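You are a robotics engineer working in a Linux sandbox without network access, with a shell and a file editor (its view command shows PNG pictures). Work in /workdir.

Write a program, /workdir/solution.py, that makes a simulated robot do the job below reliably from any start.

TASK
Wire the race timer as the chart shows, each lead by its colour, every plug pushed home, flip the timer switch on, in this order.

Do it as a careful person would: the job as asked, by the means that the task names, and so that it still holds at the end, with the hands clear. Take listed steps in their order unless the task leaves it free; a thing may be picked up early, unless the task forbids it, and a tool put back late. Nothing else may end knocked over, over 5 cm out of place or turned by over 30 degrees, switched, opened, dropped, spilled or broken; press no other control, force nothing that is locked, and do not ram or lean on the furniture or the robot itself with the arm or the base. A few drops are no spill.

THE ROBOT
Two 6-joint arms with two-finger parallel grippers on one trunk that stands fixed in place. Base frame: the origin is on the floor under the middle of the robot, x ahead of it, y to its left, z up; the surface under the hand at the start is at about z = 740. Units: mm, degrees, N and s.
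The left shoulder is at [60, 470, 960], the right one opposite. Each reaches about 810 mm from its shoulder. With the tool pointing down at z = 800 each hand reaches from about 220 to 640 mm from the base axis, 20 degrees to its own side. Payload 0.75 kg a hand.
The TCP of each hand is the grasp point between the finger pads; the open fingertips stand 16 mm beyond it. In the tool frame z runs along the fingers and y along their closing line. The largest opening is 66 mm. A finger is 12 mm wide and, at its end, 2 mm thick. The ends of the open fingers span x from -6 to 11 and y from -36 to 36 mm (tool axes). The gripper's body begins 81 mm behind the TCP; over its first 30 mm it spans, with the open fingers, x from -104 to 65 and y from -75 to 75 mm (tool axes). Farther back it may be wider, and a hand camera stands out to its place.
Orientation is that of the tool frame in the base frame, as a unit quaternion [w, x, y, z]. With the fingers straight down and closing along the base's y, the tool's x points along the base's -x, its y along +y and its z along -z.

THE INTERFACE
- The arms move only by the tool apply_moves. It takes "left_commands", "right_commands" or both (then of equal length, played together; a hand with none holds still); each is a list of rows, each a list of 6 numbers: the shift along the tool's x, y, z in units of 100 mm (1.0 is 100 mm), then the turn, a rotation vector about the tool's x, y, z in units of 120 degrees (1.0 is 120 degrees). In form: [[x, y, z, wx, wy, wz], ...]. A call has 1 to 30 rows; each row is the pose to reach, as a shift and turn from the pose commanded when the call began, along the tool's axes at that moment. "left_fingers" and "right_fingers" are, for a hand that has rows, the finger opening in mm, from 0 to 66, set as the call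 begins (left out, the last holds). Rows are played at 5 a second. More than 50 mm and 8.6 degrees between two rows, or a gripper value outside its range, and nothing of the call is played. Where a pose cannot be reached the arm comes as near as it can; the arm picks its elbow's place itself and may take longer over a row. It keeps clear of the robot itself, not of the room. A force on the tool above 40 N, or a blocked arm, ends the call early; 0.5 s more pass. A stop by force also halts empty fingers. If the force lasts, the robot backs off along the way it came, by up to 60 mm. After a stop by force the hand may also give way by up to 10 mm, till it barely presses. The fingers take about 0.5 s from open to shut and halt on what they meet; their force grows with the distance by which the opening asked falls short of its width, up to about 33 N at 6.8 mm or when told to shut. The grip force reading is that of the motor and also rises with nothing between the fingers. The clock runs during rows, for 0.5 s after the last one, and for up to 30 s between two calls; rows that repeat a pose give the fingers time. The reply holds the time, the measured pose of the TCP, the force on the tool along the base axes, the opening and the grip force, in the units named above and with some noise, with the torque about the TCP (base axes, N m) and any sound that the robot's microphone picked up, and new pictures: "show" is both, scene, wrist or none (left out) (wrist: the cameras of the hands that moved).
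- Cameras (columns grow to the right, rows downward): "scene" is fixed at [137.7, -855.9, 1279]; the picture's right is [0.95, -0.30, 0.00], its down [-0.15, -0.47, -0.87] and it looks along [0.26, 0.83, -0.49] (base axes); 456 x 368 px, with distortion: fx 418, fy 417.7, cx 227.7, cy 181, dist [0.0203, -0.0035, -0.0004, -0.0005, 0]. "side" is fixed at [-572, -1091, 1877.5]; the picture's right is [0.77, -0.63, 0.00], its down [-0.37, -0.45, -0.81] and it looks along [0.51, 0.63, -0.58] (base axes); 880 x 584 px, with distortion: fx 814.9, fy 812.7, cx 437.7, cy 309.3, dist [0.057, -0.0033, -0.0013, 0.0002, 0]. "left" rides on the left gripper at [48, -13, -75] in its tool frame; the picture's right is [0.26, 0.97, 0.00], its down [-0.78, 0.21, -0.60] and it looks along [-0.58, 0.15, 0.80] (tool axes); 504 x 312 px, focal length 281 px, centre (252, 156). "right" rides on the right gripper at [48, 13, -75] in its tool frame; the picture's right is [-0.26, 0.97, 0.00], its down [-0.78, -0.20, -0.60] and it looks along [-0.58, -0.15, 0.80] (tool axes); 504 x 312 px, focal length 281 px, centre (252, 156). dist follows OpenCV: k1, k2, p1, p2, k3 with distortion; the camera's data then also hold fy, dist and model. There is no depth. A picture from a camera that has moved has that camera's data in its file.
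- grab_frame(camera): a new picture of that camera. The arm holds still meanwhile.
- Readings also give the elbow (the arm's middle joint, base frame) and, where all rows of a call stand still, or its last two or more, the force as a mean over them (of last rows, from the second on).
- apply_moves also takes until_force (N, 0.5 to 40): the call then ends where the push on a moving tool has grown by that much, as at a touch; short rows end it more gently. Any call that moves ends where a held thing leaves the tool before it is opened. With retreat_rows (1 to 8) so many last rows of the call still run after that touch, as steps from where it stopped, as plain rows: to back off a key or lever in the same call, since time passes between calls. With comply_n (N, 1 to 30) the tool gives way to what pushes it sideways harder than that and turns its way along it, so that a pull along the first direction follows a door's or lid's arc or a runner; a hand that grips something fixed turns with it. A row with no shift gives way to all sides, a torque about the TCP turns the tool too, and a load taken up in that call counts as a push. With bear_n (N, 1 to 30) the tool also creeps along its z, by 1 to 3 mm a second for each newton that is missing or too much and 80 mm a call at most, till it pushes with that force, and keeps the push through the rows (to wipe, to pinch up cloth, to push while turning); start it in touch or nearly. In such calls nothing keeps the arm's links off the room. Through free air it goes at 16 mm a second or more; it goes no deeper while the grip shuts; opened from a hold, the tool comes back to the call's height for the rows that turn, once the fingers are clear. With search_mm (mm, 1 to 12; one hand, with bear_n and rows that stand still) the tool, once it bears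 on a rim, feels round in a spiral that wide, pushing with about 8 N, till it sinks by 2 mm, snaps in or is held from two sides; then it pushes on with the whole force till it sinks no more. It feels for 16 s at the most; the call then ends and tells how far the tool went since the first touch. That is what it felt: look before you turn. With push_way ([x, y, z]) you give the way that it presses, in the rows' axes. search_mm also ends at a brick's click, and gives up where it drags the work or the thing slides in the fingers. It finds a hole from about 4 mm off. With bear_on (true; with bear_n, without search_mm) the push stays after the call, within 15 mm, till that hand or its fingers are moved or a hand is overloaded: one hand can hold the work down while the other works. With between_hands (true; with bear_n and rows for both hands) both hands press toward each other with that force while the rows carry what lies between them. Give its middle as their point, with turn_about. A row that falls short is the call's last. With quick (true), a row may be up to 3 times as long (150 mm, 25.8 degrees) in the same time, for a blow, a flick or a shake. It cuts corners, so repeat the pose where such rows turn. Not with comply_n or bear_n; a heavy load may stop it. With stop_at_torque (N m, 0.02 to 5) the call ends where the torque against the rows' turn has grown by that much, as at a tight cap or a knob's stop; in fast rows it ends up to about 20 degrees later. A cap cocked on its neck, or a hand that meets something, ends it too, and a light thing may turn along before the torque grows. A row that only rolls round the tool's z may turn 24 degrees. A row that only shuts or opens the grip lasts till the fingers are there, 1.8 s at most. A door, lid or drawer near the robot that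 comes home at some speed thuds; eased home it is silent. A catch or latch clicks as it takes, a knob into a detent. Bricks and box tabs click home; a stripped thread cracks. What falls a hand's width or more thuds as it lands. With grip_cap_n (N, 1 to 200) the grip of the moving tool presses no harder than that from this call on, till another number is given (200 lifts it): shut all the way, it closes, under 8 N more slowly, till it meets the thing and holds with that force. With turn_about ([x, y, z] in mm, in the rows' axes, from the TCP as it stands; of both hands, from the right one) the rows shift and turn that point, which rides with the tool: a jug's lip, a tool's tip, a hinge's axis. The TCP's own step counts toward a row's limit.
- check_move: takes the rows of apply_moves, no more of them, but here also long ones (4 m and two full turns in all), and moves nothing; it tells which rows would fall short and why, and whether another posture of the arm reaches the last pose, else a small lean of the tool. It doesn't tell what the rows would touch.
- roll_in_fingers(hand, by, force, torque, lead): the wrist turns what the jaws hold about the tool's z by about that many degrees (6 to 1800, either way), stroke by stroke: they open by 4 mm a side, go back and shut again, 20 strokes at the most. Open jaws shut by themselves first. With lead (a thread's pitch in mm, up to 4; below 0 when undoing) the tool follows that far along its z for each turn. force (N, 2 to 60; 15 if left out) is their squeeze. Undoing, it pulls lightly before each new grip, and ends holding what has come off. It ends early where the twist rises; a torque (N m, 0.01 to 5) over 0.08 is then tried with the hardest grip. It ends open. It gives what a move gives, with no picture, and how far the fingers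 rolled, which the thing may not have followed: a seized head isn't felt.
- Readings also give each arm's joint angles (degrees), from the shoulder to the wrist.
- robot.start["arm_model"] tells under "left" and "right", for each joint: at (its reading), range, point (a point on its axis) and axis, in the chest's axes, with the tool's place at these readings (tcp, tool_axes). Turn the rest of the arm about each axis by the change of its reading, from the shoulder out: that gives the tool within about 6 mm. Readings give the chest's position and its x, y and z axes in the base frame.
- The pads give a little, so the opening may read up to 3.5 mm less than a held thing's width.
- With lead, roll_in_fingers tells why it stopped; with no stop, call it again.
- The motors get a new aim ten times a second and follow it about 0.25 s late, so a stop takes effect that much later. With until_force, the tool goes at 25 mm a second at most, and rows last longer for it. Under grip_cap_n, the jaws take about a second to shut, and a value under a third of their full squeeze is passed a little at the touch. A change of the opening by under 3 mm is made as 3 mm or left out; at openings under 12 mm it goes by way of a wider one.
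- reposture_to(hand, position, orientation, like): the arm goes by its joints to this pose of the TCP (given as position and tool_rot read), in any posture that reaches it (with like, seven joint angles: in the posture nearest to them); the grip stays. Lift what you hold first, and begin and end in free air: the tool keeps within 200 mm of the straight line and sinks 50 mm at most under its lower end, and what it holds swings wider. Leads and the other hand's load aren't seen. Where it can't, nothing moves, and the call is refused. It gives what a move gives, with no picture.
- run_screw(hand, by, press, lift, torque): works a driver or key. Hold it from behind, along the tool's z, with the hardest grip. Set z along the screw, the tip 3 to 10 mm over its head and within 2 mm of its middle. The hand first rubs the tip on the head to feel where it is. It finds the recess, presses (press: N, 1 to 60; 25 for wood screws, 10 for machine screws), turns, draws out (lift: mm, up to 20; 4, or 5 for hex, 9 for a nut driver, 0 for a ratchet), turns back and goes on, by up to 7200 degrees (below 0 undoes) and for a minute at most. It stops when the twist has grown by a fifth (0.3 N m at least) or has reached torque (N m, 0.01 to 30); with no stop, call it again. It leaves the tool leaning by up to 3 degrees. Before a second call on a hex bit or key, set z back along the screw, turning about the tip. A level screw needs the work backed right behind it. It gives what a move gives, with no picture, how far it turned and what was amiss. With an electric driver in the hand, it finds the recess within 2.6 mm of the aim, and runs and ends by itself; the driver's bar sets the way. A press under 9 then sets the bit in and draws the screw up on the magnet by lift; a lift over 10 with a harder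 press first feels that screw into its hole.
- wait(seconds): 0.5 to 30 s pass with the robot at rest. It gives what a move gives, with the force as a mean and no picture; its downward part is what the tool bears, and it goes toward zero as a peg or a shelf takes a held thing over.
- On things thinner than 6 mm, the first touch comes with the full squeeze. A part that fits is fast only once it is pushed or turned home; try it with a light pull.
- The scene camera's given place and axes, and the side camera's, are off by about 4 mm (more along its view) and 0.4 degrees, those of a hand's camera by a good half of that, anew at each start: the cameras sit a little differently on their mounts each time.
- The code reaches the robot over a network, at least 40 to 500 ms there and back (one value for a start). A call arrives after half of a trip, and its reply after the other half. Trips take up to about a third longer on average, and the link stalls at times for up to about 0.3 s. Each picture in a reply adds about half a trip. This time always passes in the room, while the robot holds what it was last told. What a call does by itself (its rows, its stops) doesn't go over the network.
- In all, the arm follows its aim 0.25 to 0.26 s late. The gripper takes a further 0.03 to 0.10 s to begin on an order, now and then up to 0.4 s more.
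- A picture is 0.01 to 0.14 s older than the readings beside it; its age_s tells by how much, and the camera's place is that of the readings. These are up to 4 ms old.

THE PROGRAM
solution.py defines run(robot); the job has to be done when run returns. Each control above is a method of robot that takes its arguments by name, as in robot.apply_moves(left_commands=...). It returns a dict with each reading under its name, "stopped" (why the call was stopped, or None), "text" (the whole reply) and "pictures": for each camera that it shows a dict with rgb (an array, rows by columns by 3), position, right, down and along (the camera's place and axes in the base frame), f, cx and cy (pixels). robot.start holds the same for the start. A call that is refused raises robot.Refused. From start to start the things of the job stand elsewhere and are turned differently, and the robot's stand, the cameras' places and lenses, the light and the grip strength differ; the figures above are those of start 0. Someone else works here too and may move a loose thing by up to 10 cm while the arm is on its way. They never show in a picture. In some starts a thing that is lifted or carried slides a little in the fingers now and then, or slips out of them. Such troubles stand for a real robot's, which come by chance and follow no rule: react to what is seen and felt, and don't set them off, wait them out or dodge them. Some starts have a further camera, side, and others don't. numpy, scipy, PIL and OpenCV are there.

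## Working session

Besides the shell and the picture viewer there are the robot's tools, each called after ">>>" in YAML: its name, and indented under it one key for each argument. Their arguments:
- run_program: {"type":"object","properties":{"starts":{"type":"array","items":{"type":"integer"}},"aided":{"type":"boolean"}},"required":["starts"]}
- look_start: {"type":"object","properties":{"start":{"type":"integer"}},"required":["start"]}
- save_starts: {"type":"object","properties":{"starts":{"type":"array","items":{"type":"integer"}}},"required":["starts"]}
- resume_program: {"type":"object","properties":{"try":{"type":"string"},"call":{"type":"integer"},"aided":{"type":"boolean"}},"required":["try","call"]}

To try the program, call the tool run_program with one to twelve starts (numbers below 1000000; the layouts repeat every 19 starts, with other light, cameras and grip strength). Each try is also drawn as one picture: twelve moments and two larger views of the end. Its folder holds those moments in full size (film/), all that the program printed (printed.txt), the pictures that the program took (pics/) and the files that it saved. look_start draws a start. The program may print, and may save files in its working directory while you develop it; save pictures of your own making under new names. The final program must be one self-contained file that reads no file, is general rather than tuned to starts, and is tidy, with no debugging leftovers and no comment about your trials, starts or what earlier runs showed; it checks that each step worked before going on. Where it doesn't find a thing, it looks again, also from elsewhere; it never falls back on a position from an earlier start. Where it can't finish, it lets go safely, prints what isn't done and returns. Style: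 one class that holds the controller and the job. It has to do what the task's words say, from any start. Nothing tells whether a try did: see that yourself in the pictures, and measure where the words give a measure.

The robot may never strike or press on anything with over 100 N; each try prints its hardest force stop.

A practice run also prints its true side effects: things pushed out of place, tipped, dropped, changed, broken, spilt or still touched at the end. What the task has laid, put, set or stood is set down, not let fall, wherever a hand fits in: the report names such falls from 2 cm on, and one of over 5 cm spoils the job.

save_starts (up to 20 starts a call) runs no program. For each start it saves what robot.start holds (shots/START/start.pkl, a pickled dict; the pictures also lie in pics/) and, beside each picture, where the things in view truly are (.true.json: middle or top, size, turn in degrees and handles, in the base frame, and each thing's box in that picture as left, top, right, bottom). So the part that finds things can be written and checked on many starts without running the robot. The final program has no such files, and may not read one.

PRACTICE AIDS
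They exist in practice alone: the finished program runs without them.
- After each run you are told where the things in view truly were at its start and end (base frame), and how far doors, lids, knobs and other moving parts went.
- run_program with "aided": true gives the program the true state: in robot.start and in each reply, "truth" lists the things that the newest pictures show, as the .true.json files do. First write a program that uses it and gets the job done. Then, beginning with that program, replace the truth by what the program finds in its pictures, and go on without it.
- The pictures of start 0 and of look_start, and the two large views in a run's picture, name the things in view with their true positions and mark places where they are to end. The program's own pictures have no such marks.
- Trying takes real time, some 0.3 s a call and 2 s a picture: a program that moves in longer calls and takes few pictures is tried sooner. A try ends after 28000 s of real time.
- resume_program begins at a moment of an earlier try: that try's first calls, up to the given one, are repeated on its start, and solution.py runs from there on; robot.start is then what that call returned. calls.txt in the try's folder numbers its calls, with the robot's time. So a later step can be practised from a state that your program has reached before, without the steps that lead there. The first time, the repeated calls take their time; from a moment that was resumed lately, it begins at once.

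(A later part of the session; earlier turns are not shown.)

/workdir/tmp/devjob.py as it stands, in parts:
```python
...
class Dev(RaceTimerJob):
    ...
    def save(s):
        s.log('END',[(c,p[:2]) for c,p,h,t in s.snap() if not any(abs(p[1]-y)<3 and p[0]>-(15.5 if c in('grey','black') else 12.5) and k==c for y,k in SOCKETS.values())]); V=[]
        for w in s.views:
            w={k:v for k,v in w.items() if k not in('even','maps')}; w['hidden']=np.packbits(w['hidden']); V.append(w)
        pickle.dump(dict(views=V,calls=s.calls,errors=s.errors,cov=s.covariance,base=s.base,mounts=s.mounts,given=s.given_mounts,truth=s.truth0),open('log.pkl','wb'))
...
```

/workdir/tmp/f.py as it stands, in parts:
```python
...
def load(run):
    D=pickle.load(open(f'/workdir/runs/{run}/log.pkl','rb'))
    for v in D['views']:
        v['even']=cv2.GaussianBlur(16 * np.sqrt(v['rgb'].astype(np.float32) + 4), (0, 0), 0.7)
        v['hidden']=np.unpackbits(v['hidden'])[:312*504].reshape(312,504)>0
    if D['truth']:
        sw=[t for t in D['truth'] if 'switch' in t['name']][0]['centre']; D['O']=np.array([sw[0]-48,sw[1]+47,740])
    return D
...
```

```bash
cd /workdir; cat tmp/devjob.py tmp/sim.py; cat solution.py; cat tmp/tr.sh
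```

```text
import sys, pickle, time; sys.path.insert(0,'/workdir')
from core import *
np.set_printoptions(precision=1,suppress=True,linewidth=200)
class Spy:
    def __init__(s,robot): s.r=robot; s.start=robot.start; s.Refused=robot.Refused; s.truth=robot.start.get('truth'); s.n=0
    def grab_frame(s,**k):
        s.n+=1; r=s.r.grab_frame(**k); s.truth=r.get('truth'); return r
    def apply_moves(s,**k): s.n+=1; return s.r.apply_moves(**k)
    def wait(s,**k): s.n+=1; return s.r.wait(**k)
class Dev(RaceTimerJob):
    def __init__(s,robot,state=None):
        robot=Spy(robot)
        if state:
            s.__dict__.update(pickle.load(open(state,'rb'))); s.robot=robot; robot.n=s.ncall
            if 'left_position' in robot.start: s.reply=robot.start
        else: super().__init__(robot); s.truth0=robot.start.get('truth')
        s.views=[]; s.calls=[]; s.talk=False
    def mark(s,name):
        s.ncall=s.robot.n
        print('MARK',name,'t',s.reply['clock'],'call',s.ncall)
        d={k:v for k,v in s.__dict__.items() if k not in('robot','views','calls')}; d['reply']={k:v for k,v in s.reply.items() if k!='pictures'}
        pickle.dump(d,open(name+'.pkl','wb'))
    def view(s,hand,*a,**k):
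        v=super().view(hand,*a,**k); v['tag']=sys._getframe(1).f_code.co_name; v['open']=s.opening(hand); v['clock']=s.reply['clock']; v['base']=s.base_pose(); v['truth']=s.robot.truth; v['call']=s.robot.n; s.views.append(v); return v
    def play(s,hand,aims,fingers=None):
        ok=super().play(hand,aims,fingers); r=s.reply
        extra=[l for l in r['text'].split('\n') if not l.startswith(('left','right','chest','clock'))]
        s.calls.append((hand,s.aims[hand],s.reading(hand),s.tool(hand),{k:v for k,v in r.items() if k not in('pictures','truth')},s.robot.n))
        if s.talk or not ok:
            s.log(f"  #{s.robot.n} {r['clock']:.1f}",hand[0],'aim-read',offset(s.reading(hand),s.aims[hand])[:3],'true',s.tool(hand)[:3,3],'F',r[hand+'_force'],'w',s.opening(hand),(r['stopped'] or '')[:90])
        return ok
    def truth(s):
        return s.robot.grab_frame(camera='side').get('truth',[])
    def save(s):
        s.log('END',[(c,p[:2]) for c,p,h,t in s.snap() if not any(abs(p[1]-y)<3 and p[0]>-(15.5 if c in('grey','black') else 12.5) and k==c for y,k in SOCKETS.values())]); V=[]
        for w in s.views:
            w={k:v for k,v in w.items() if k not in('even','maps')}; w['hidden']=np.packbits(w['hidden']); V.append(w)
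        pickle.dump(dict(views=V,calls=s.calls,errors=s.errors,cov=s.covariance,base=s.base,mounts=s.mounts,given=s.given_mounts,truth=s.truth0),open('log.pkl','wb'))
    def origin(s):
        sw=[t for t in s.truth0 if 'switch' in t['name']][0]['centre']; return np.array([sw[0]-48,sw[1]+47,740])
    def true_plugs(s,colour,T=None):
        return [(np.array(t['centre'])-s.origin(),t.get('yaw'),t.get('tilt')) for t in (T or s.truth()) if t['name']==colour+' plug']
    def log(s,*a): print(f"[{s.reply['clock']:.0f} #{s.robot.n} v{len(s.views)-1}]",*a,file=open('trace.txt','a'))
    def near(s,colour,p):
        T=s.robot.truth
        if not T: return None
        c=[(np.array(t['centre'])-s.origin(),t.get('yaw'),t.get('tilt')) for t in T if t['name']==colour+' plug']
        return min(c,key=lambda c:np.linalg.norm(c[0]-p)) if c else None
    def snap(s):
        T=[]
        for cam in ('scene','side'):
            if cam in s.robot.start['pictures'] and s.truth0: T+=[t for t in s.robot.grab_frame(camera=cam).get('truth',[]) if t['name'].endswith(' plug') and not any(t['name']==u['name'] and np.linalg.norm(np.subtract(t['centre'],u['centre']))<5 for u in T)]
        return [(t['name'].split()[0],np.array(t['centre'])-s.origin(),t['yaw']+90,t['tilt']) for t in T]
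    def next_move(s):
        s.step=getattr(s,'step',0)+1; assert s.step<=getattr(s,'limit',99); T=s.snap(); s.ncall=s.robot.n
        d={k:v for k,v in s.__dict__.items() if k not in('robot','views','calls')}; d['reply']={k:v for k,v in s.reply.items() if k!='pictures'}
        t=time.process_time(); m=super().next_move(); d['move']=m; d['T']=T
        pickle.dump(d,open(f's{s.step}.pkl','wb'))
        s.log('STEP',s.step,'cpu %.1f'%(time.process_time()-t),' '.join(c[:3]+':'+','.join('%.2f'%e['quality'] for e in s.ends.get(c,[])) for c in s.waiting() if min([e['quality'] for e in s.ends.get(c,[])],default=0)<SURE))
        return m
    def attempt(s,step,*a):
        def f(*a):
            try: step(*a)
            except RuntimeError as e: s.log('  SETBACK',e); raise
        return super().attempt(f,*a)
    def inspect(s):
        s.ninsp=getattr(s,'ninsp',0)+1; s.mark(f'insp{s.ninsp}'); s.log('INSPECT'); super().inspect()
    def switch_on(s):
        s.mark('switch'); s.log('SWITCH'); super().switch_on()
    def reseat(s,socket,gap):
        s.log('  reseat',socket); super().reseat(socket,gap)
    def back_off(s,hand):
        x=s.tip(hand)[0]; r=super().back_off(hand); s.log('   back',r,'%.1f'%(s.tip(hand)[0]-x)); return r
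    def pick(s,m):
        P=m['plug']['pose']; s.log('  pick',m['plug']['colour'],m['hand'],'t',m['tilt'],'lean',m['lean'],'->',m['socket'],'cost %.1f q %.2f crowd %.1f'%(m['cost'],m['plug']['quality'],m['plug']['crowding']),P[:2,3],'%.0f'%heading_of(P))
        super().pick(m); v=s.views[-1]
        s.log('  held w',s.opening(m['hand']),'fit %.2f %.2f %.2f'%(s.views[-3]['held'][1],s.views[-2]['held'][1],v['held'][1]),'rise %.1f Fz %.0f'%(s.rise,[c for c in s.calls if c[4][m['hand']+'_gripper_width']>20][-2][4][m['hand']+'_force'][2]),'grip',offset(np.eye(4),hold_pose(m['tilt'])@s.grip)[[0,2,4]],'truth',s.near(s.held,P[:3,3]))
    def put_down(s,hand,spot):
        super().put_down(hand,spot); s.log('  put',spot)
    def sight_socket(s,hand,socket):
        t0=s.tip(hand); g=s.grip; r=super().sight_socket(hand,socket); v=s.views[-1]; H=socket_place(socket); P=s.held_plug(hand)
        n=s.near(s.held,H)
        s.log('   sight',sys._getframe(1).f_code.co_name,r,'tip',t0-H,'->',s.tip(hand)-H,'dgrip',offset(np.eye(4),inverse(g)@s.grip)[[0,2,4]],'fit %.2f'%v['held'][1],v['fit'][1],v['fit'][2],'true',None if n is None else (n[0]-H+((36+PLUGS[s.held][1])/2,0,0),n[1]+90,n[2]))
        return r
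    def feel_face(s,hand,socket):
        r=super().feel_face(hand,socket); s.log('   felt %.1f'%s.felt); return r
    def push(s,hand,mouth):
        d0=s.tip(hand)[0]-mouth[0]
        r=super().push(hand,mouth); s.log('   push','%.1f'%d0,' '.join(f"{f}:{d:.1f}{'S'*sn}({sk:.1f},{F[0]:.0f})" for f,d,sn,sk,F in s.pushed),'STOP'*bool(s.calls[-2][4]['stopped'])); return r
    def tip_over(s,hand,colour):
        super().tip_over(hand,colour); s.log('  tipped',s.tipping)
    def standing_out(s,socket):
        r=super().standing_out(socket); v=s.views[-1]; n=s.near(SOCKETS[socket][1],socket_place(socket)); s.log('CHECK',socket,r and round(r,1),'fit %.2f'%v['held'][1],None if n is None else n[0]-socket_place(socket)); return r
    def look_at_switch(s,hand):
        r=super().look_at_switch(hand); s.log('KNOB',hand,'%.1f'%r,[t['now'] for t in s.robot.truth or [] if 'switch' in t['name']]); return r
    def insert(s,hand,socket):
        super().insert(hand,socket); s.log('  IN',socket)
# offline planner rollouts
from t16 import *
import core,os
def make(s,jit=0):
    O,L=layout(s); j=RaceTimerJob.__new__(RaceTimerJob); st=pickle.load(open(f'/workdir/shots/{s}/start.pkl','rb'))
    j.shoulders={h:np.add(st['arm_model'][h]['point'][1],st['chest position']) for h in HANDS}; j.base=pose(-O); j.errors=np.zeros(64)
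    j.filled=set(); j.failures=[]; j.shifts=dict.fromkeys(PLUGS,0); j.cords={}; j.ends={}; j.hand='left'
    for c,P in L.items():
        S=[]
        for (p,h),(q,_) in zip(P,P[::-1]):
            d=bearing((p-q)[:2]); S.append(np.r_[p[:2],wrap(d+(h-d+90)%180-90)])
        j.cords[c]=lay_cord(*S,LENGTHS[c])
    return j
def see(j):
    for c,cord in j.cords.items():
        j.ends[c]=[dict(colour=c,pose=spot_pose(s),quality=1,crowding=3*float(sum(ramp(distance_from(k,s[:2]),18,8) for o,k in j.cords.items() if o!=c)),**({'socket':1} if any(SOCKETS[n][1]==c and np.hypot(s[0]+13,s[1]-SOCKETS[n][0])<15 for n in j.filled) else {})) for s in end_spots(cord)]
def pic(j,m=None,text=''):
    im=canvas()
    for c,cord in j.cords.items():
        cv2.polylines(im,[np.array([px(p) for p in cord])],False,BG[c],1,cv2.LINE_AA)
        for s in end_spots(cord): cv2.line(im,px(s[:2]-13*toward(s[2])),px(s[:2]+15*toward(s[2])),BG[c],4)
    if m:
        for k,col in((0,(255,0,255)),(-1,(0,200,200))): cv2.polylines(im,[np.array([px(p) for p in m['shapes'][:,k]])],False,col,1,cv2.LINE_AA)
    cv2.putText(im,text,(2,134),0,.4,(0,0,0)); return im
def rollout(s,ims=None):
    j=make(s); out=[]; tot=0; pl=0
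    for n in range(int(os.environ.get("N",24))):
        if not j.waiting(): break
        see(j); m=j.next_move()
        if m is None: out.append('STUCK'); break
        c=m['plug']['colour']; far=m['shapes'][:,-1]; steps=np.linalg.norm(np.diff(far,axis=0,prepend=far[:1]),axis=1)
        hit=''.join(o[0].upper() if o!='black' else 'K' for o,k in j.cords.items() if o!=c and (steps*(distance_from(k,far)<12)).sum()>15); pl+=len(hit)
        tot+=m['cost']; t=f"{c[0].upper() if c!='black' else 'K'}{'>' if m['socket'] else '~'}{m['cost']:.0f}"+(f'({hit.lower()})' if hit else ''); out.append(t)
        j.cords[c]=m['shapes'][-1]
        if m['socket']: j.filled.add(m['socket'])
        else: j.shifts[c]+=1
        if ims is not None and (not m['socket'] or j.empty_sockets(c)): ims.append(pic(j,m,f"{s}: {t} {m['hand'][0]}{m['tilt']} {m['socket'] or ''}"))
    print(s,len(out),'%.0f'%tot,pl,' '.join(out),flush=True)
if __name__=='__main__':
    a=sys.argv[1:]
    if a[0]=='lazy': core.LAZY=a.pop(0)
    if a[0].isalpha(): core.ORDER=tuple({'B':'blue','G':'grey','R':'red','Y':'yellow','K':'black'}[k] for k in a.pop(0))
    ims=[]
    for s in map(int,a): ims.append(pic(make(s),None,str(s))); rollout(s,ims)
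    if len(a)<4: sheet(ims,3)
import sys,re; sys.path.insert(0,'/workdir/tmp')
from devjob import *
def run(robot):
    j=RaceTimerJob(robot); hand='right'; j.base=pose((0,0,-740))
    j.follow(hand,j.line(hand,j.reading(hand),tool_pose((330,-250,900),0,10),35))
    first=True
    for y,head,tilt,lean in [(-150,90,14,0),(-150,90,14,10),(-150,90,14,20),(-150,90,8,0),(-150,90,28,0),(100,90,28,0),(-400,-90,14,0),(-400,-90,14,-10),(-400,-90,14,-20),(-520,-90,14,0),(-300,-90,14,0),(-20,-90,8,0),(-150,110,14,0),(-150,70,14,0),(-400,-70,14,0),(-400,-110,14,0),(-200,0,14,0),(-480,0,14,0)]:
        xs=np.arange(320,199,-5)
        T=[heading_pose((330,y,860),head*.5)@hold_pose(tilt,lean),heading_pose((330,y,800),head)@hold_pose(tilt,lean)]+[heading_pose((x,y,744),head)@hold_pose(tilt,lean) for x in xs]
        rows=[(offset(np.eye(4),inverse(j.aims[hand])@t)/(100,100,100,120,120,120)).tolist() for t in T]
        r=robot.check_move(right_commands=rows); text=r['text']
        if first: print(text[:900]); first=False
        m=re.search(r'rows? (\d+)',text); k=int(m.group(1))-1 if m else None
        print(y,head,tilt,lean,None if k is None else (T[k][0,3].round(),xs[max(0,k-2)],'model',hand_clearance(BASE_PLATE,T[k],30).round(1)),re.findall(r'\(row \d+: ([^;]*)',text)[:1])
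#!/bin/bash
# tr.sh RUN [from] [to]
grep -v "sight \|felt\|STEP\|CHECK.*fit 0.[6-9]\|CHECK.*fit 1.00\|push.*S[-0-9]" /workdir/runs/$1/trace.txt | sed 's/array//g; s/[()]//g; s/  */ /g; s/\. / /g; s/\.\]/]/g; s/\.,/,/g' | sed "s/ #[0-9]* v/ v/; s/fit [0-9. ]*rise/rise/; s/ lean 0//" | cut -c1-${W:-190} | sed -n "${2:-1},${3:-400}p"
```

```bash
cd /workdir; cat tmp/t16.py; cat tmp/t27.py; cat tmp/t25.py; cat tmp/t15.py; cat tmp/t17.py; ls runs/021_start57
```

```text
from f import *
import json,glob
def truth(s):
    T={}
    for f in glob.glob(f'/workdir/shots/{s}/pics/*.true.json'):
        d=json.load(open(f)); d=d if isinstance(d,list) else d.get('things',d)
        for t in d: T[(t['name'],tuple(t['centre']))]=t
    return list(T.values())
def layout(s):
    T=truth(s); sw=[t for t in T if 'switch' in t['name']][0]['centre']; O=np.array([sw[0]-48,sw[1]+47,740])
    return O,{c:[(np.array(t['centre'])-O,t['yaw']+90) for t in T if t['name']==c+' plug'] for c in PLUGS}
BG={'red':(255,0,0),'blue':(0,80,255),'yellow':(210,180,0),'black':(0,0,0),'grey':(140,140,140)}
K=.4
def px(p): return (int((600-p[1])*K),int((25-p[0])*K))
def canvas():
    im=np.full((int(345*K),int(1200*K),3),255,np.uint8)
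    cv2.line(im,px((-295,600)),px((-295,-600)),(0,150,0)); cv2.line(im,px((0,300)),px((0,-340)),(0,0,0))
    for n,(y,c) in SOCKETS.items(): cv2.circle(im,px((8,y)),3,BG[c],-1)
    for x in (-100,-200): cv2.line(im,px((x,600)),px((x,-600)),(230,230,230))
    return im
if __name__=='__main__':
    ims=[]
    for s in range(19):
        O,L=layout(s); im=canvas(); cv2.putText(im,f"{s} {O[0]:.0f},{O[1]:.0f}",(2,12),0,.4,(0,0,0))
        for c,P in L.items():
            if len(P)==2: cv2.line(im,px(P[0][0]),px(P[1][0]),BG[c],1,cv2.LINE_AA)
            for p,h in P:
                d=np.array([np.cos(np.radians(h)),np.sin(np.radians(h)),0]); cv2.line(im,px(p-13*d),px(p+15*d),BG[c],4)
        ims.append(im)
    sheet(ims,3)
from t17 import *
from t16 import layout
ims=[]
for run in ['019_start40','019_start41','019_start43','019_start47','019_start49','019_start50','020_start57','020_start58','020_start61','020_start63','020_start65']:
    s=int(run[9:])%19; O,L=layout(s); D=pickle.load(open(f'../runs/{run}/log.pkl','rb')); V=[v for v in D['views'][:24] if v['tag']=='look'][:10]
    for v in V: v['hidden']=np.unpackbits(v['hidden'])[:312*504].reshape(312,504)>0
    for a,b in itertools.combinations(L,2):
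        (p,_),(q,_)=L[a];(r,_),(t,_)=L[b]; u,w=np.linalg.solve(np.c_[(q-p)[:2],(r-t)[:2]],(r-p)[:2])
        if -0.05<u<1.05 and -0.05<w<1.05:
            c=p+u*(q-p); P=np.stack(np.meshgrid(c[0]+np.arange(40,-40,-1/1.7),c[1]+np.arange(105,-105,-1/1.7),[3.],indexing='ij'),-1)[:,:,0]
            v=max(V,key=lambda v:in_sight(v,project(v,P)).mean()-np.linalg.norm(v['pose'][:3,3]-c)/1500)
            im=cv2.remap(v['rgb'],project(v,P).astype(np.float32),None,cv2.INTER_CUBIC); cv2.putText(im,f"{s} {a} {b}",(2,12),0,.45,(0,160,0)); ims.append(im[:136,:357])
sheet(ims,4)
# steps of a run from above: RUN from to
from t16 import *
def step(run,n):
    d=pickle.load(open(f'../runs/{run}/s{n}.pkl','rb')); im=canvas(); m=d['move']
    for c,cord in d['cords'].items(): cv2.polylines(im,[np.array([px(p) for p in cord])],False,BG[c],1,cv2.LINE_AA)
    for c,p,h,t in d['T']:
        cv2.line(im,px(p[:2]-13*toward(h)),px(p[:2]+15*toward(h)),BG[c],4)
    for c,E in d['ends'].items():
        for e in E:
            if 'socket' not in e and d['filled'] is not None and any(SOCKETS[k][1]==c and k not in d['filled'] for k in SOCKETS): cv2.circle(im,px(e['pose'][:2,3]),9,BG[c] if e['quality']>0 else (255,0,255),1)
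    if m:
        for k,col in((0,(255,0,255)),(-1,(0,200,200))): cv2.polylines(im,[np.array([px(p) for p in m['shapes'][:,k]])],False,col,1,cv2.LINE_AA)
        cv2.putText(im,f"{run[-2:]}.{n} {m['plug']['colour']} {m['hand'][0]} {m['socket'] or ''} {m['cost']:.0f}",(2,134),0,.4,(0,0,0))
    return im
ims=[]
for a in sys.argv[1:]:
    run,r=a.split(':'); lo,hi=map(int,r.split('-')); ims+=[step(run,n) for n in range(lo,hi+1)]
sheet(ims,3)
# views of several runs: RUN:i,j,k ...
from f import *
ims=[]
for a in sys.argv[1:]:
    run,idx=a.split(':'); D=pickle.load(open(f'../runs/{run}/log.pkl','rb'))
    for i in map(int,idx.split(',')):
        v=D['views'][i]; im=(255*(v['rgb']/255.)**.7).astype(np.uint8)[::-1,::-1].copy(); cv2.putText(im,f"{run[-2:]} v{i} {v['tag']} {v['hand']} t{v['clock']:.0f}",(2,14),0,.5,(0,255,0)); ims.append(im)
sheet(ims,3)
# table mosaics from views: RUN:a-b
from f import *
def mosaic(V,s=1.2):
    xs,ys=np.arange(20,-330,-1/s),np.arange(600,-600,-1/s)
    P=np.stack(np.meshgrid(xs,ys,[3.],indexing='ij'),-1)[:,:,0]
    best=np.full(P.shape[:2],1e9); out=np.zeros(P.shape,np.uint8)
    for v in V:
        u=project(v,P); ok=in_sight(v,u)&((P-v['pose'][:3,3])@v['pose'][:3,2]>20); d=np.linalg.norm(P-v['pose'][:3,3],axis=2)
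        m=ok&(d<best); best[m]=d[m]; out[m]=cv2.remap(v['rgb'],u.astype(np.float32),None,cv2.INTER_CUBIC)[m]
    return out
if __name__=='__main__':
    ims=[]
    for a in sys.argv[1:]:
        run=a.split(':')[0]; D=load(run); V=D['views']
        if ':' in a: lo,hi=map(int,a.split(':')[1].split('-')); V=V[lo:hi+1]
        else: V=[v for v in V if v['tag']=='look'][:10]
        im=mosaic(V); cv2.putText(im,a,(2,14),0,.5,(0,255,0)); ims.append(im)
    sheet(ims,1)
calls.txt
d_black1.png
d_black2.png
d_black3.png
d_black4.png
d_blue1.png
d_blue2.png
d_blue3.png
d_blue4.png
d_yellow1.png
d_yellow2.png
d_yellow3.png
d_yellow4.png
e_black1.png
e_black2.png
e_black3.png
e_black4.png
e_blue1.png
e_blue2.png
e_blue3.png
e_blue4.png
e_yellow1.png
e_yellow2.png
e_yellow3.png
e_yellow4.png
film
film.png
log.pkl
pics
printed.txt
solution.py
trace.txt
```

View /workdir/start0/pics/000_side.png

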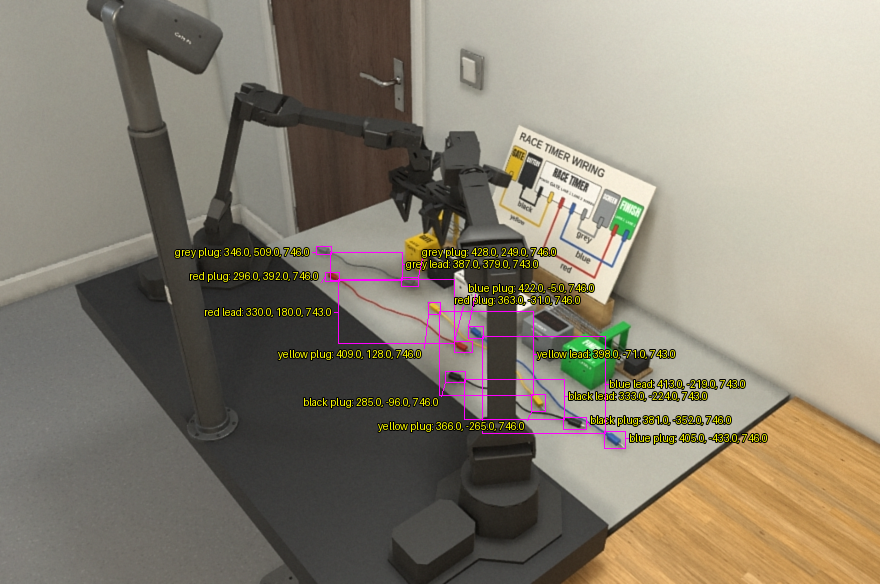

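```bash
cd /workdir/tmp; export OMP_NUM_THREADS=1 OPENBLAS_NUM_THREADS=1; cat f.py; python t16.py; cat ../runs/021_start57/solution.py; cat ../runs/021_start57/trace.txt | cut -c1-200 | head -60
```

```text
import sys; sys.path.insert(0,'/workdir')
from core import *; import pickle, time
from PIL import Image
np.set_printoptions(precision=1,suppress=True,linewidth=200)
def load(run):
    D=pickle.load(open(f'/workdir/runs/{run}/log.pkl','rb'))
    for v in D['views']:
        v['even']=cv2.GaussianBlur(16 * np.sqrt(v['rgb'].astype(np.float32) + 4), (0, 0), 0.7)
        v['hidden']=np.unpackbits(v['hidden'])[:312*504].reshape(312,504)>0
    if D['truth']:
        sw=[t for t in D['truth'] if 'switch' in t['name']][0]['centre']; D['O']=np.array([sw[0]-48,sw[1]+47,740])
    return D
def draw(v,colour,P,z=4,h=62):
    c=project(v,P[:3,3]); M=np.array([[z,0,-z*(c[0]-h)],[0,z,-z*(c[1]-h)]])
    im=cv2.warpAffine((255*(v['rgb']/255.)**.7).astype(np.uint8),M,(int(2*h*z),int(2*h*z)),flags=cv2.INTER_CUBIC)
    pts=plug_edges(colour,place(inverse(P),v['pose'][:3,3]))[0]
    for u in project(v,place(P,np.vstack([pts[::2],[(13+PLUGS[colour][1],0,0)]]))): cv2.circle(im,tuple(np.round(M@np.r_[u,1]).astype(int)),1,(255,0,255),-1)
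    return im
def sheet(ims,n,path='/workdir/tmp/z.png'):
    ims=list(ims)
    while len(ims)%n and len(ims)>n: ims.append(ims[0]*0)
    Image.fromarray(np.vstack([np.hstack(ims[i:i+n]) for i in range(0,len(ims),n)])).save(path)
COL={'red':(255,0,0),'blue':(0,80,255),'yellow':(255,220,0),'black':(255,0,255),'grey':(0,255,0)}
def boxes(v,cam=None):
    cam=v['pose'] if cam is None else cam
    im=(255*(v['rgb']/255.)**.7).astype(np.uint8); im[v['hidden']]//=2
    for u in project(v,np.vstack([box_edges(cam,4)[0]]+[socket_place(n) for n in SOCKETS]),cam):
        if abs(u).max()<1e3: cv2.circle(im,tuple(np.round(u).astype(int)),1,(255,0,255),-1)
    return im
import sys; sys.path.insert(0,'/workdir/tmp')
from devjob import *
from PIL import Image
def run(robot):
    j=Dev(robot,'/workdir/runs/020_start57/s1.pkl')
    def tell(c,tag):
        P=j.held_plug(j.hand)
        T=[(p,h,t) for k,p,h,t in j.snap() if k==c]
        print(tag,'t %.0f'%j.reply['clock'],'held',P[:3,3],'%.0f'%heading_of(P),'|',[(p,'rel',place(inverse(lying(P)),p)[:2],round(h),t) for p,h,t in T if np.linalg.norm(p-P[:3,3])>20])
    def shot(n): Image.fromarray(robot.grab_frame(camera='scene')['pictures']['scene']['rgb']).save(f'e_{n}.png'); Image.fromarray(robot.grab_frame(camera='side')['pictures']['side']['rgb']).save(f'd_{n}.png')
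    def go(hand,spots,pace=30):
        path=[j.reading(hand)]
        for x,y,h,z in spots: path+=j.line(hand,path[-1],j.solve(hand,heading_pose((x,y,z),h)@inverse(j.grip)),pace)
        j.follow(hand,path[1:])
    try:
        for c,hand,near,heights,top,end in (('black','right',(-99,-384),(120,180,220,260),(-100,-450,0),(20,-450,0)),('blue','right',(-75,-462),(200,300,350,390),(-80,-530,0),(190,-530,0)),('yellow','left',(-70,90),(200,),(-80,530,0),(170,530,0))):
            j.use(hand)
            plug=min((p for p in j.loose if p['colour']==c),key=lambda p:np.linalg.norm(p['pose'][:2,3]-near))
            j.pick(dict(plug=plug,hand=hand,tilt=14,lean=0,socket=None,cost=0))
            s=spot_of(j.held_plug(hand)); s[0]=min(s[0],-90)
            for z in heights:
                go(hand,[(*s,z)]); tell(c,'up')
            if c=='yellow': z=360; go(hand,[(-100,250,45,z)]); tell(c,'up')
            shot(c+'1')
            go(hand,[(*top,z)]); tell(c,'top'); tell(c,'top'); robot.wait(seconds=1); tell(c,'top'); shot(c+'2')
            for a in (70,55,40,25,10):
                x=top[0]+(end[0]-top[0])*(math.cos(math.radians(a))-math.cos(math.radians(70)))/(math.cos(math.radians(10))-math.cos(math.radians(70)))
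                go(hand,[(x,top[1],0,max(45,(z-10)*math.sin(math.radians(a))/math.sin(math.radians(70))))]); tell(c,'lay')
                if a==40: shot(c+'3')
            j.put_down(hand,np.array(end)); shot(c+'4'); print([(k,p[:2],round(h),t) for k,p,h,t in j.snap()])
        hand='left'; j.park(hand); j.talk=True
        j.relax(hand); print(offset(j.reading(hand),j.aims[hand]))
        r=robot.apply_moves(left_commands=[[0,0,-.02,0,0,0],[0,0,-.04,0,0,0],[0,0,-.06,0,0,0]],until_force=0.5); print(r['text'])
        r=robot.reposture_to(hand=hand,position=r['left_position'],orientation=r['left_tool_rot']); print(r['text'])
    finally: j.save()
[77 #43 v-1]   pick black right t 14 lean 0 -> None cost 0.0 q 0.99 crowd 0.0 [ -98.9 -384.1] -69
[93 #52 v2]   held w 11.8 fit 1.00 0.86 0.89 rise -1.6 Fz 11 grip [ 3.5  0.2 -0.4] truth (array([-101., -381.,   44.]), -160.0, 90)
[123 #78 v2]   put [  20 -450    0]
[123 #79 v2]   pick blue right t 14 lean 0 -> None cost 0.0 q 1.00 crowd 0.0 [ -75. -462.] -90
[140 #88 v5]   held w 12.0 fit 1.00 0.86 0.74 rise -0.7 Fz 11 grip [ 2.2  0.1 -0.2] truth (array([ -81., -462.,   41.]), 176.0, 90)
[173 #114 v5]   put [ 190 -530    0]
[178 #116 v5]   pick yellow left t 14 lean 0 -> None cost 0.0 q 0.97 crowd 0.0 [-70.4  90. ] 89
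[194 #125 v8]   held w 12.0 fit 0.95 1.00 0.76 rise 1.9 Fz 8 grip [ 1.8 -2.   0.1] truth (array([-73.,  94.,  45.]), 0.0, 92)
[225 #147 v8]   put [170 530   0]
[230 #150 v8]   #150 230.3 l aim-read [-0.6  1.2 -0. ] true [-196.3  362.9  224.6] F [-0.7, -0.2, 0.6] w 25.8 
[230 #151 v8] END [('red', array([-185.,  357.])), ('red', array([-117.,  -65.])), ('black', array([  59., -595.])), ('black', array([ 185., -481.])), ('grey', array([-134.,  474.])), ('grey', array([
```

View /workdir/tmp/z.png

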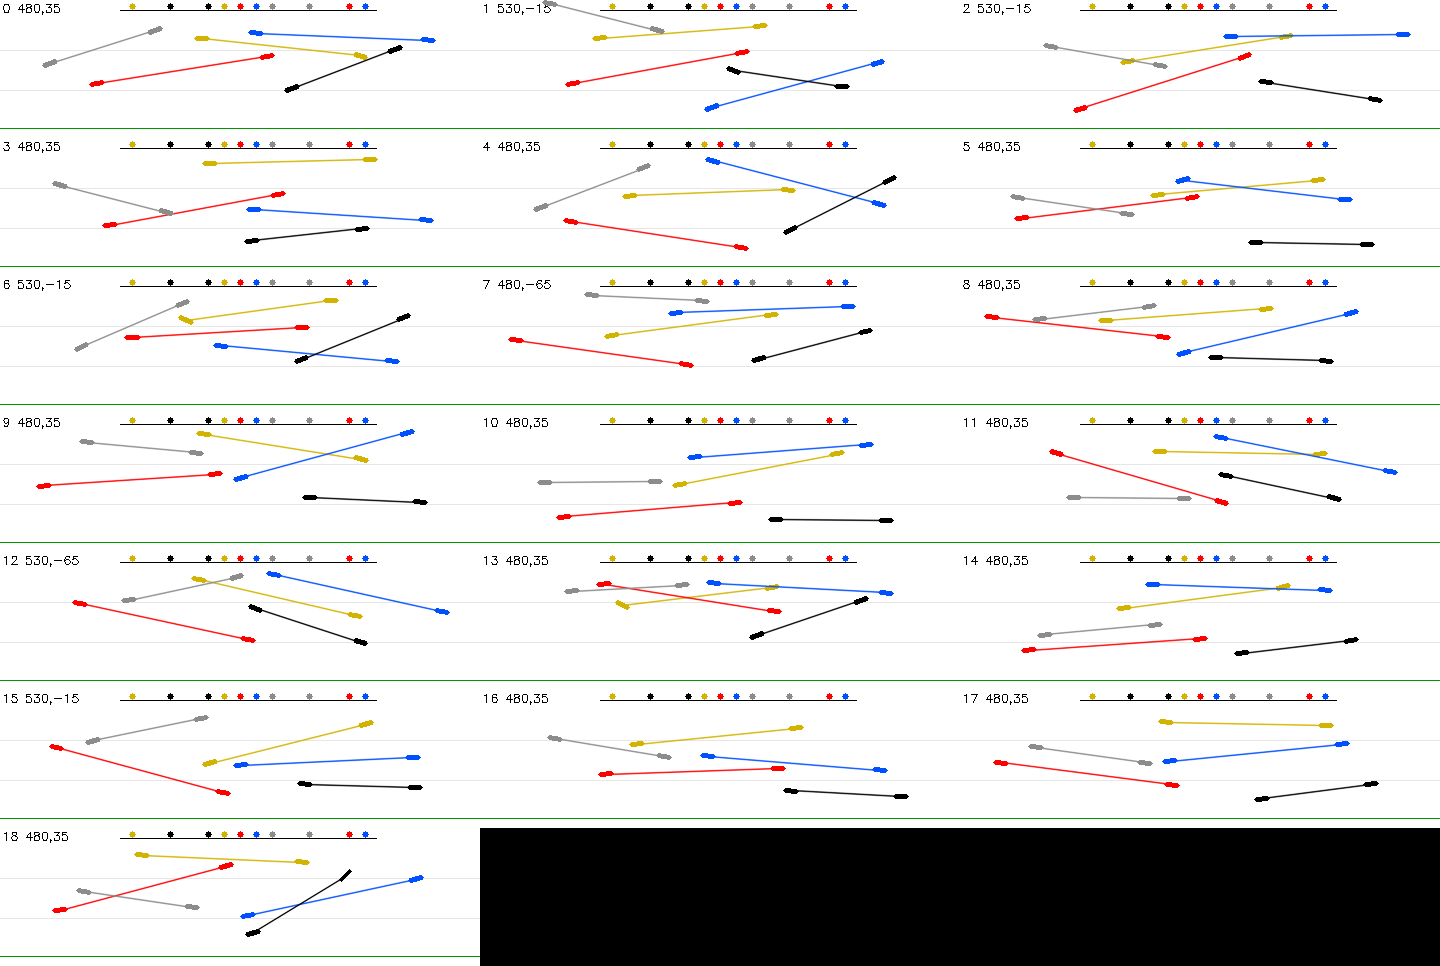

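```bash
cd /workdir/runs/021_start57; cut -c1-230 printed.txt | head -60; python3 -c "
from PIL import Image; import numpy as np
ims=[[np.array(Image.open(f'd_{c}{i}.png'))[130:520,230:800] for i in (1,2,3,4)] for c in ('black','blue','yellow')]
Image.fromarray(np.vstack([np.hstack(r) for r in ims])).resize((1824,936)).save('/workdir/tmp/z.png')"
```

```text
up t 95 held [-103.3 -376.3  118.3] -70 | [(array([-190., -146.,   10.]), 'rel', array([-246.1,   -0.8]), 108, 74)]
up t 96 held [-100.  -380.9  178.1] -69 | [(array([-175., -188.,   15.]), 'rel', array([-207. ,   -2.7]), 110, 53)]
up t 98 held [ -99.2 -379.3  219.5] -69 | [(array([-160., -230.,   20.]), 'rel', array([-161.2,   -3.5]), 112, 30)]
up t 99 held [ -99.6 -379.2  260.5] -69 | [(array([-119., -346.,   28.]), 'rel', array([-37.9,  -6.1]), 115, 12)]
top t 104 held [-101.5 -449.4  257. ] 0 | [(array([-165., -409.,   28.]), 'rel', array([-63.4,  40.5]), 174, 14)]
top t 104 held [-101.5 -449.4  257. ] 0 | [(array([-166., -416.,   26.]), 'rel', array([-64.4,  33.5]), 176, 12)]
top t 104 held [-101.5 -449.4  257. ] 0 | [(array([-171., -442.,   24.]), 'rel', array([-69.5,   7.5]), 180, 5)]
lay t 108 held [-101.9 -449.2  248.1] 0 | [(array([-175., -448.,   22.]), 'rel', array([-73.1,   1.3]), 182, 12)]
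lay t 110 held [ -56.2 -450.9  215.2] -0 | [(array([-177., -445.,   22.]), 'rel', array([-120.8,    5.9]), 182, 18)]
lay t 111 held [ -21.  -450.3  169.2] -0 | [(array([-173., -432.,   13.]), 'rel', array([-152.1,   17.6]), 167, 59)]
lay t 114 held [   5.4 -448.5  109.6] -0 | [(array([-202., -441.,    6.]), 'rel', array([-207.5,    6.2]), 209, 90)]
lay t 116 held [  19.4 -447.4   42.8] -0 | [(array([-241., -443.,    6.]), 'rel', array([-260.4,    3.9]), 194, 90)]
[('red', array([-185.,  357.]), 99, 90), ('red', array([-117.,  -66.]), -81, 90), ('black', array([-251., -444.]), 192, 90), ('black', array([  18., -446.]), -5, 77), ('grey', array([-134.,  474.]), 108, 90), ('grey', array([-52.,
up t 143 held [ -91.3 -457.9  198.1] -93 | [(array([ -63., -100.,    7.]), 'rel', array([-359. ,    8.5]), 83, 90)]
up t 145 held [ -91.6 -459.1  298.2] -93 | [(array([ -65., -179.,   11.]), 'rel', array([-281. ,   12.5]), 82, 68)]
up t 146 held [ -91.2 -460.9  349.7] -93 | [(array([ -76., -265.,   14.]), 'rel', array([-196.4,    5.8]), 86, 57)]
up t 148 held [ -90.1 -461.2  386.1] -93 | [(array([ -81., -320.,   23.]), 'rel', array([-141.5,    1.5]), 90, 25)]
top t 153 held [ -79.1 -531.6  384.6] 0 | [(array([-123., -423.,   21.]), 'rel', array([-43.6, 108.7]), 174, 35)]
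top t 153 held [ -79.1 -531.6  384.6] 0 | [(array([-123., -424.,   21.]), 'rel', array([-43.6, 107.7]), 175, 36)]
top t 153 held [ -79.1 -531.6  384.6] 0 | [(array([-124., -427.,   20.]), 'rel', array([-44.6, 104.7]), 176, 36)]
lay t 157 held [ -79.9 -531.7  374.9] -0 | [(array([-126., -429.,   18.]), 'rel', array([-47. , 102.3]), 181, 46)]
lay t 159 held [  18.3 -528.4  325.2] -0 | [(array([-124., -436.,   10.]), 'rel', array([-142.8,   91.5]), 171, 72)]
lay t 161 held [  97.2 -528.4  255.3] -0 | [(array([-123., -437.,    6.]), 'rel', array([-220.2,   91.3]), 100, 90)]
lay t 163 held [ 156.1 -527.9  164.5] -0 | [(array([-125., -437.,    6.]), 'rel', array([-281.6,   89.4]), 76, 90)]
lay t 165 held [ 187.7 -526.4   63. ] 0 | [(array([-132., -430.,    6.]), 'rel', array([-319.6,   96.9]), 95, 90)]
[('red', array([-185.,  357.]), 99, 90), ('red', array([-117.,  -66.]), -81, 90), ('black', array([  59., -595.]), 103, 89), ('black', array([ 185., -481.]), 145, 90), ('grey', array([-134.,  474.]), 108, 90), ('grey', array([-52.
up t 197 held [-92.6  90.8 199.1] 88 | [(array([-109., -242.,    8.]), 'rel', array([-333.1,    6.7]), 270, 84)]
up t 200 held [-101.2  252.1  356.5] 45 | [(array([-179.,  191.,   23.]), 'rel', array([-98.3,  11.7]), 197, 26)]
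top t 204 held [-80.4 528.9 355.9] -0 | [(array([-161.,  519.,   20.]), 'rel', array([-80.6, -10.2]), 164, 38)]
top t 204 held [-80.4 528.9 355.9] -0 | [(array([-163.,  518.,   21.]), 'rel', array([-82.6, -11.2]), 163, 33)]
top t 204 held [-80.4 528.9 355.9] -0 | [(array([-165.,  516.,   22.]), 'rel', array([-84.5, -13.2]), 162, 31)]
lay t 208 held [-80.2 529.9 342.6] 0 | [(array([-168.,  518.,   19.]), 'rel', array([-87.9, -11.5]), 158, 42)]
lay t 210 held [ 11.  529.  300.6] 0 | [(array([-156.,  525.,   10.]), 'rel', array([-167. ,   -3.3]), 155, 69)]
lay t 212 held [ 85.1 528.6 235. ] 0 | [(array([-155.,  527.,    6.]), 'rel', array([-240.1,   -0.8]), 215, 90)]
lay t 215 held [139.4 527.8 152.4] 0 | [(array([-155.,  527.,    7.]), 'rel', array([-294.4,   -0.6]), 252, 90)]
lay t 217 held [169.4 526.8  59. ] -0 | [(array([-159.,  523.,    6.]), 'rel', array([-328.4,   -3.9]), 229, 90)]
[('red', array([-185.,  357.]), 99, 90), ('red', array([-117.,  -65.]), -80, 90), ('black', array([  59., -595.]), 103, 89), ('black', array([ 185., -481.]), 145, 90), ('grey', array([-134.,  474.]), 108, 90), ('grey', array([-52.
[-0.6  1.2 -0.   0.2  0.2  0. ]
clock: 231.5
left_position: [285.7, 398.5, 965.5]
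left_tool_rot: [0.067, 0.01, 0.998, -0.008]
left_force: [1.1, -0.4, 0.1]
left_ft_torque: [0.09, 0.08, 0.04]
left_gripper_width: 25.8
left_grip_force: 0.0
left_joint angles: [18.9, -25.4, 0.0, 133.4, -1.7, 64.4, 18.4]
left_elbow: [-11.1, 493.9, 1257.0]
right_position: [289.4, -401.6, 967.6]
right_tool_rot: [0.09, -0.014, 0.996, -0.012]
right_force: [1.4, 0.4, -1.1]
right_ft_torque: [0.01, -0.01, -0.02]
right_gripper_width: 25.8
right_grip_force: 0.0
right_joint angles: [20.5, -26.2, 0.0, 133.9, -5.3, 63.1, 20.8]
right_elbow: [-14.0, -498.0, 1255.1]
left joints allow a turn about the tool's z of: [190.0, -150.0]
chest position: [-0.0, -0.0, 959.9]
chest axes: [[1.0, 0.0, 0.0], [0.0, 1.0, 0.0], [0.0, 0.0, 1.0]]
stopped in row 3 (left hand): the force on the tool changed by as much as was asked; the commanded pose now lies on the row's line, as far along as the tool got
clock: 232.3
```

View /workdir/tmp/z.png

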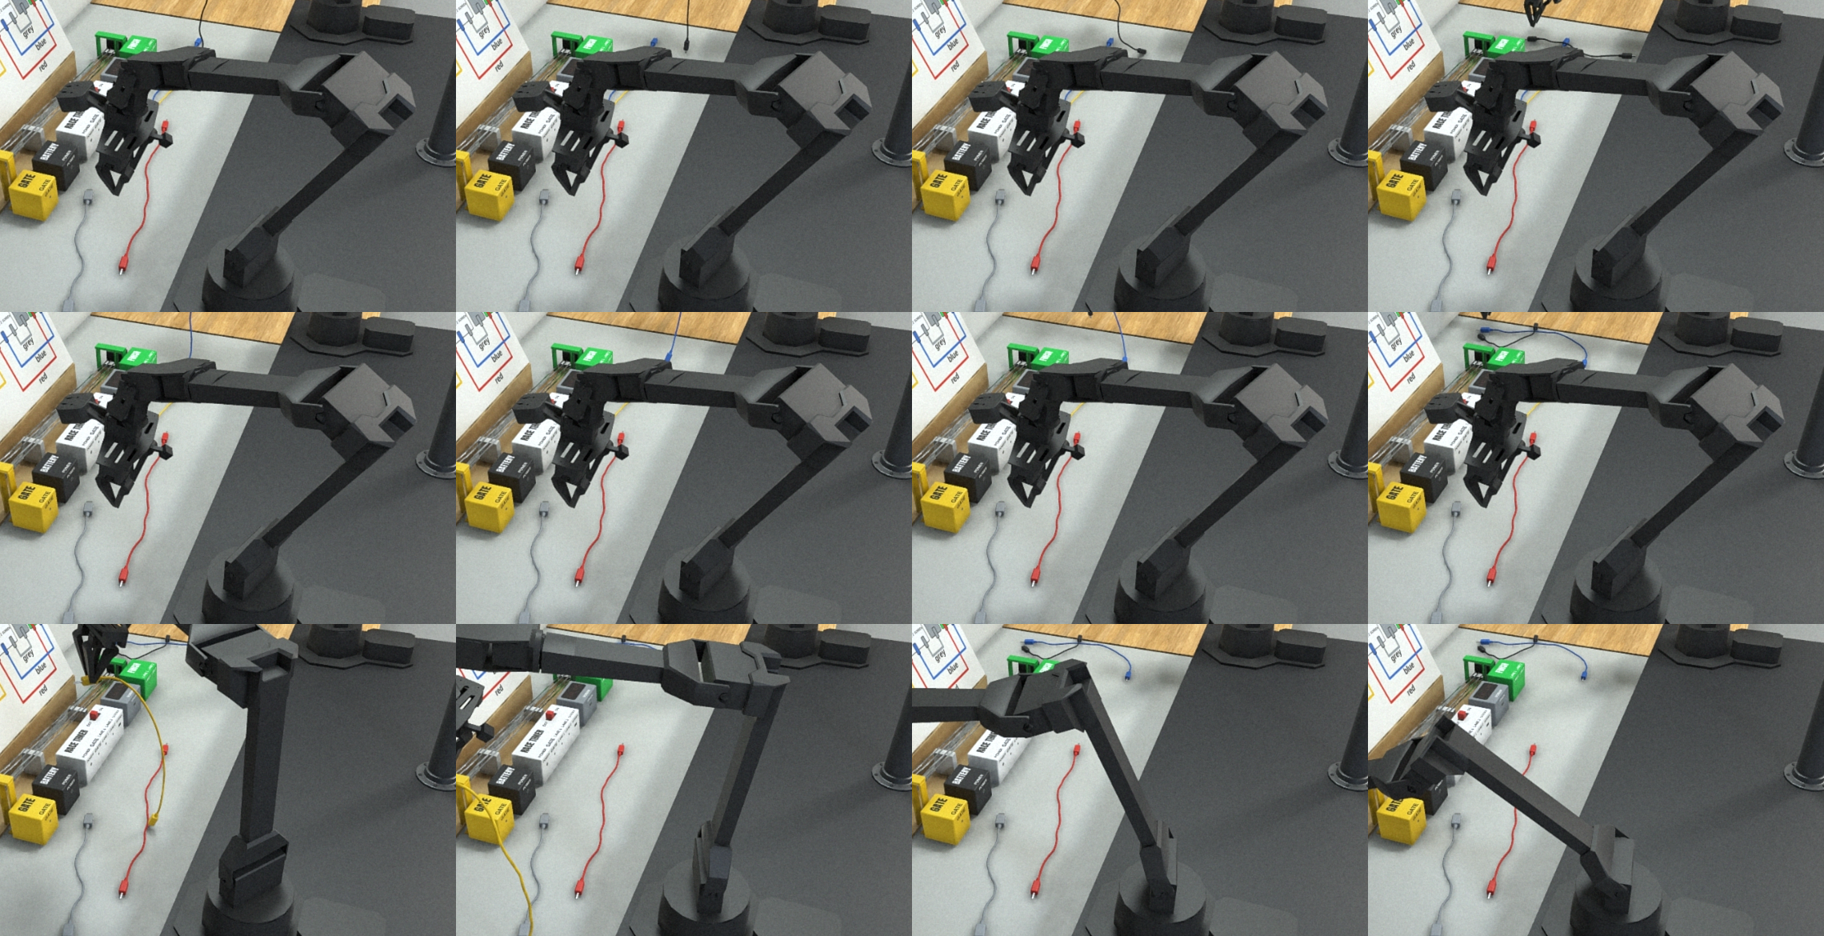

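```bash
cd /workdir/tmp; export OMP_NUM_THREADS=1 OPENBLAS_NUM_THREADS=1; cat t24.py; python - <<'E'
import pickle,glob,re,collections
C=collections.Counter(); ex={}
for f in sorted(glob.glob('../runs/0[12]*/log.pkl')):
    if f.split('/')[2][:3] not in('015','019','020'): continue
    try: D=pickle.load(open(f,'rb'))
    except Exception as e: continue
    for c in D['calls']:
        r=c[4] if isinstance(c[4],dict) else None
        if not r: continue
        for l in r['text'].split('\n'):
            if not l.startswith(('left_','right_','chest','clock','left joints','right joints')):
                k=re.sub(r'[-\d.]+','N',l)[:110].replace('left','H').replace('right','H'); C[k]+=1; ex.setdefault(k,(f.split('/')[2],l[:420]))
for k,n in C.most_common(): print(n,ex[k])
E
```

```text
from f import *
import glob,re,collections
C=collections.Counter(); ex={}
for run in sorted(glob.glob('../runs/0[12]*/log.pkl')):
    if run<'../runs/019': continue
    D=pickle.load(open(run,'rb'))
    for h,aim,rd,tool,r,n in D['calls']:
        for l in r['text'].split('\n'):
            if l.startswith(('left_','right_','chest','clock')): continue
            k=re.sub(r'-?[\d.]+','#',l).replace('left','H').replace('right','H'); C[k]+=1; ex.setdefault(k,[]).append((run[8:19],n,l,np.round(offset(rd,aim)[:3]),np.round(tool[:3,3])))
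for k,c in C.most_common(): 
    print(c,k[:400]); 
    if 'short' in k or 'near' in k:
        for e in ex[k][:12]: print('     ',e[0],e[1],re.findall(r'-?[\d.]+\d',e[2]),e[3],e[4])
1968 ('019_start40', 'stops so far: 3, the hardest at 40 N')
303 ('019_start40', 'stops so far: 1')
148 ('019_start40', 'heard: snap')
11 ('019_start40', 'stopped in row 10 (left hand): the arm was blocked; the commanded pose is now the measured one')
10 ('019_start40', 'heard: click')
9 ('019_start40', 'stopped in row 2 (left hand): the force on the tool passed its limit at 40 N (the readings are from after the stop); the commanded pose is now the measured one')
8 ('019_start40', 'left hand out of reach, approached as far as the arm can: row 1 (row 1: joint 2 at its end (1 is at the shoulder); short by 5.0 mm and 0.0 degrees)')
4 ('019_start40', 'heard: pop')
4 ('019_start46', 'stopped in row 13 (right hand): the force on the tool passed its limit at 72 N (the readings are from after the stop); the commanded pose is now the measured one')
3 ('015_start31', 'left hand out of reach, approached as far as the arm can: row 3 (row 3: the arm is stretched; short by 8.0 mm and 0.0 degrees)')
3 ('019_start47', 'right hand out of reach, approached as far as the arm can: row 9 (row 9: the arm is stretched; short by 3.0 mm and 0.0 degrees)')
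3 ('020_start64', "right hand out of reach, approached as far as the arm can: row 7 (row 7: the arm would meet the robot's body; short by 6.0 mm and 0.0 degrees)")
2 ('019_start40', 'right hand out of reach, approached as far as the arm can: row 18 (row 18: joint 2 at its end (1 is at the shoulder); short by 3.0 mm and 0.0 degrees)')
2 ('019_start43', 'heard: pop, pop')
1 ('019_start40', 'heard: pop, thud')
1 ('019_start43', 'heard: thud')
1 ('019_start43', 'heard: thud, thud, thud')
```

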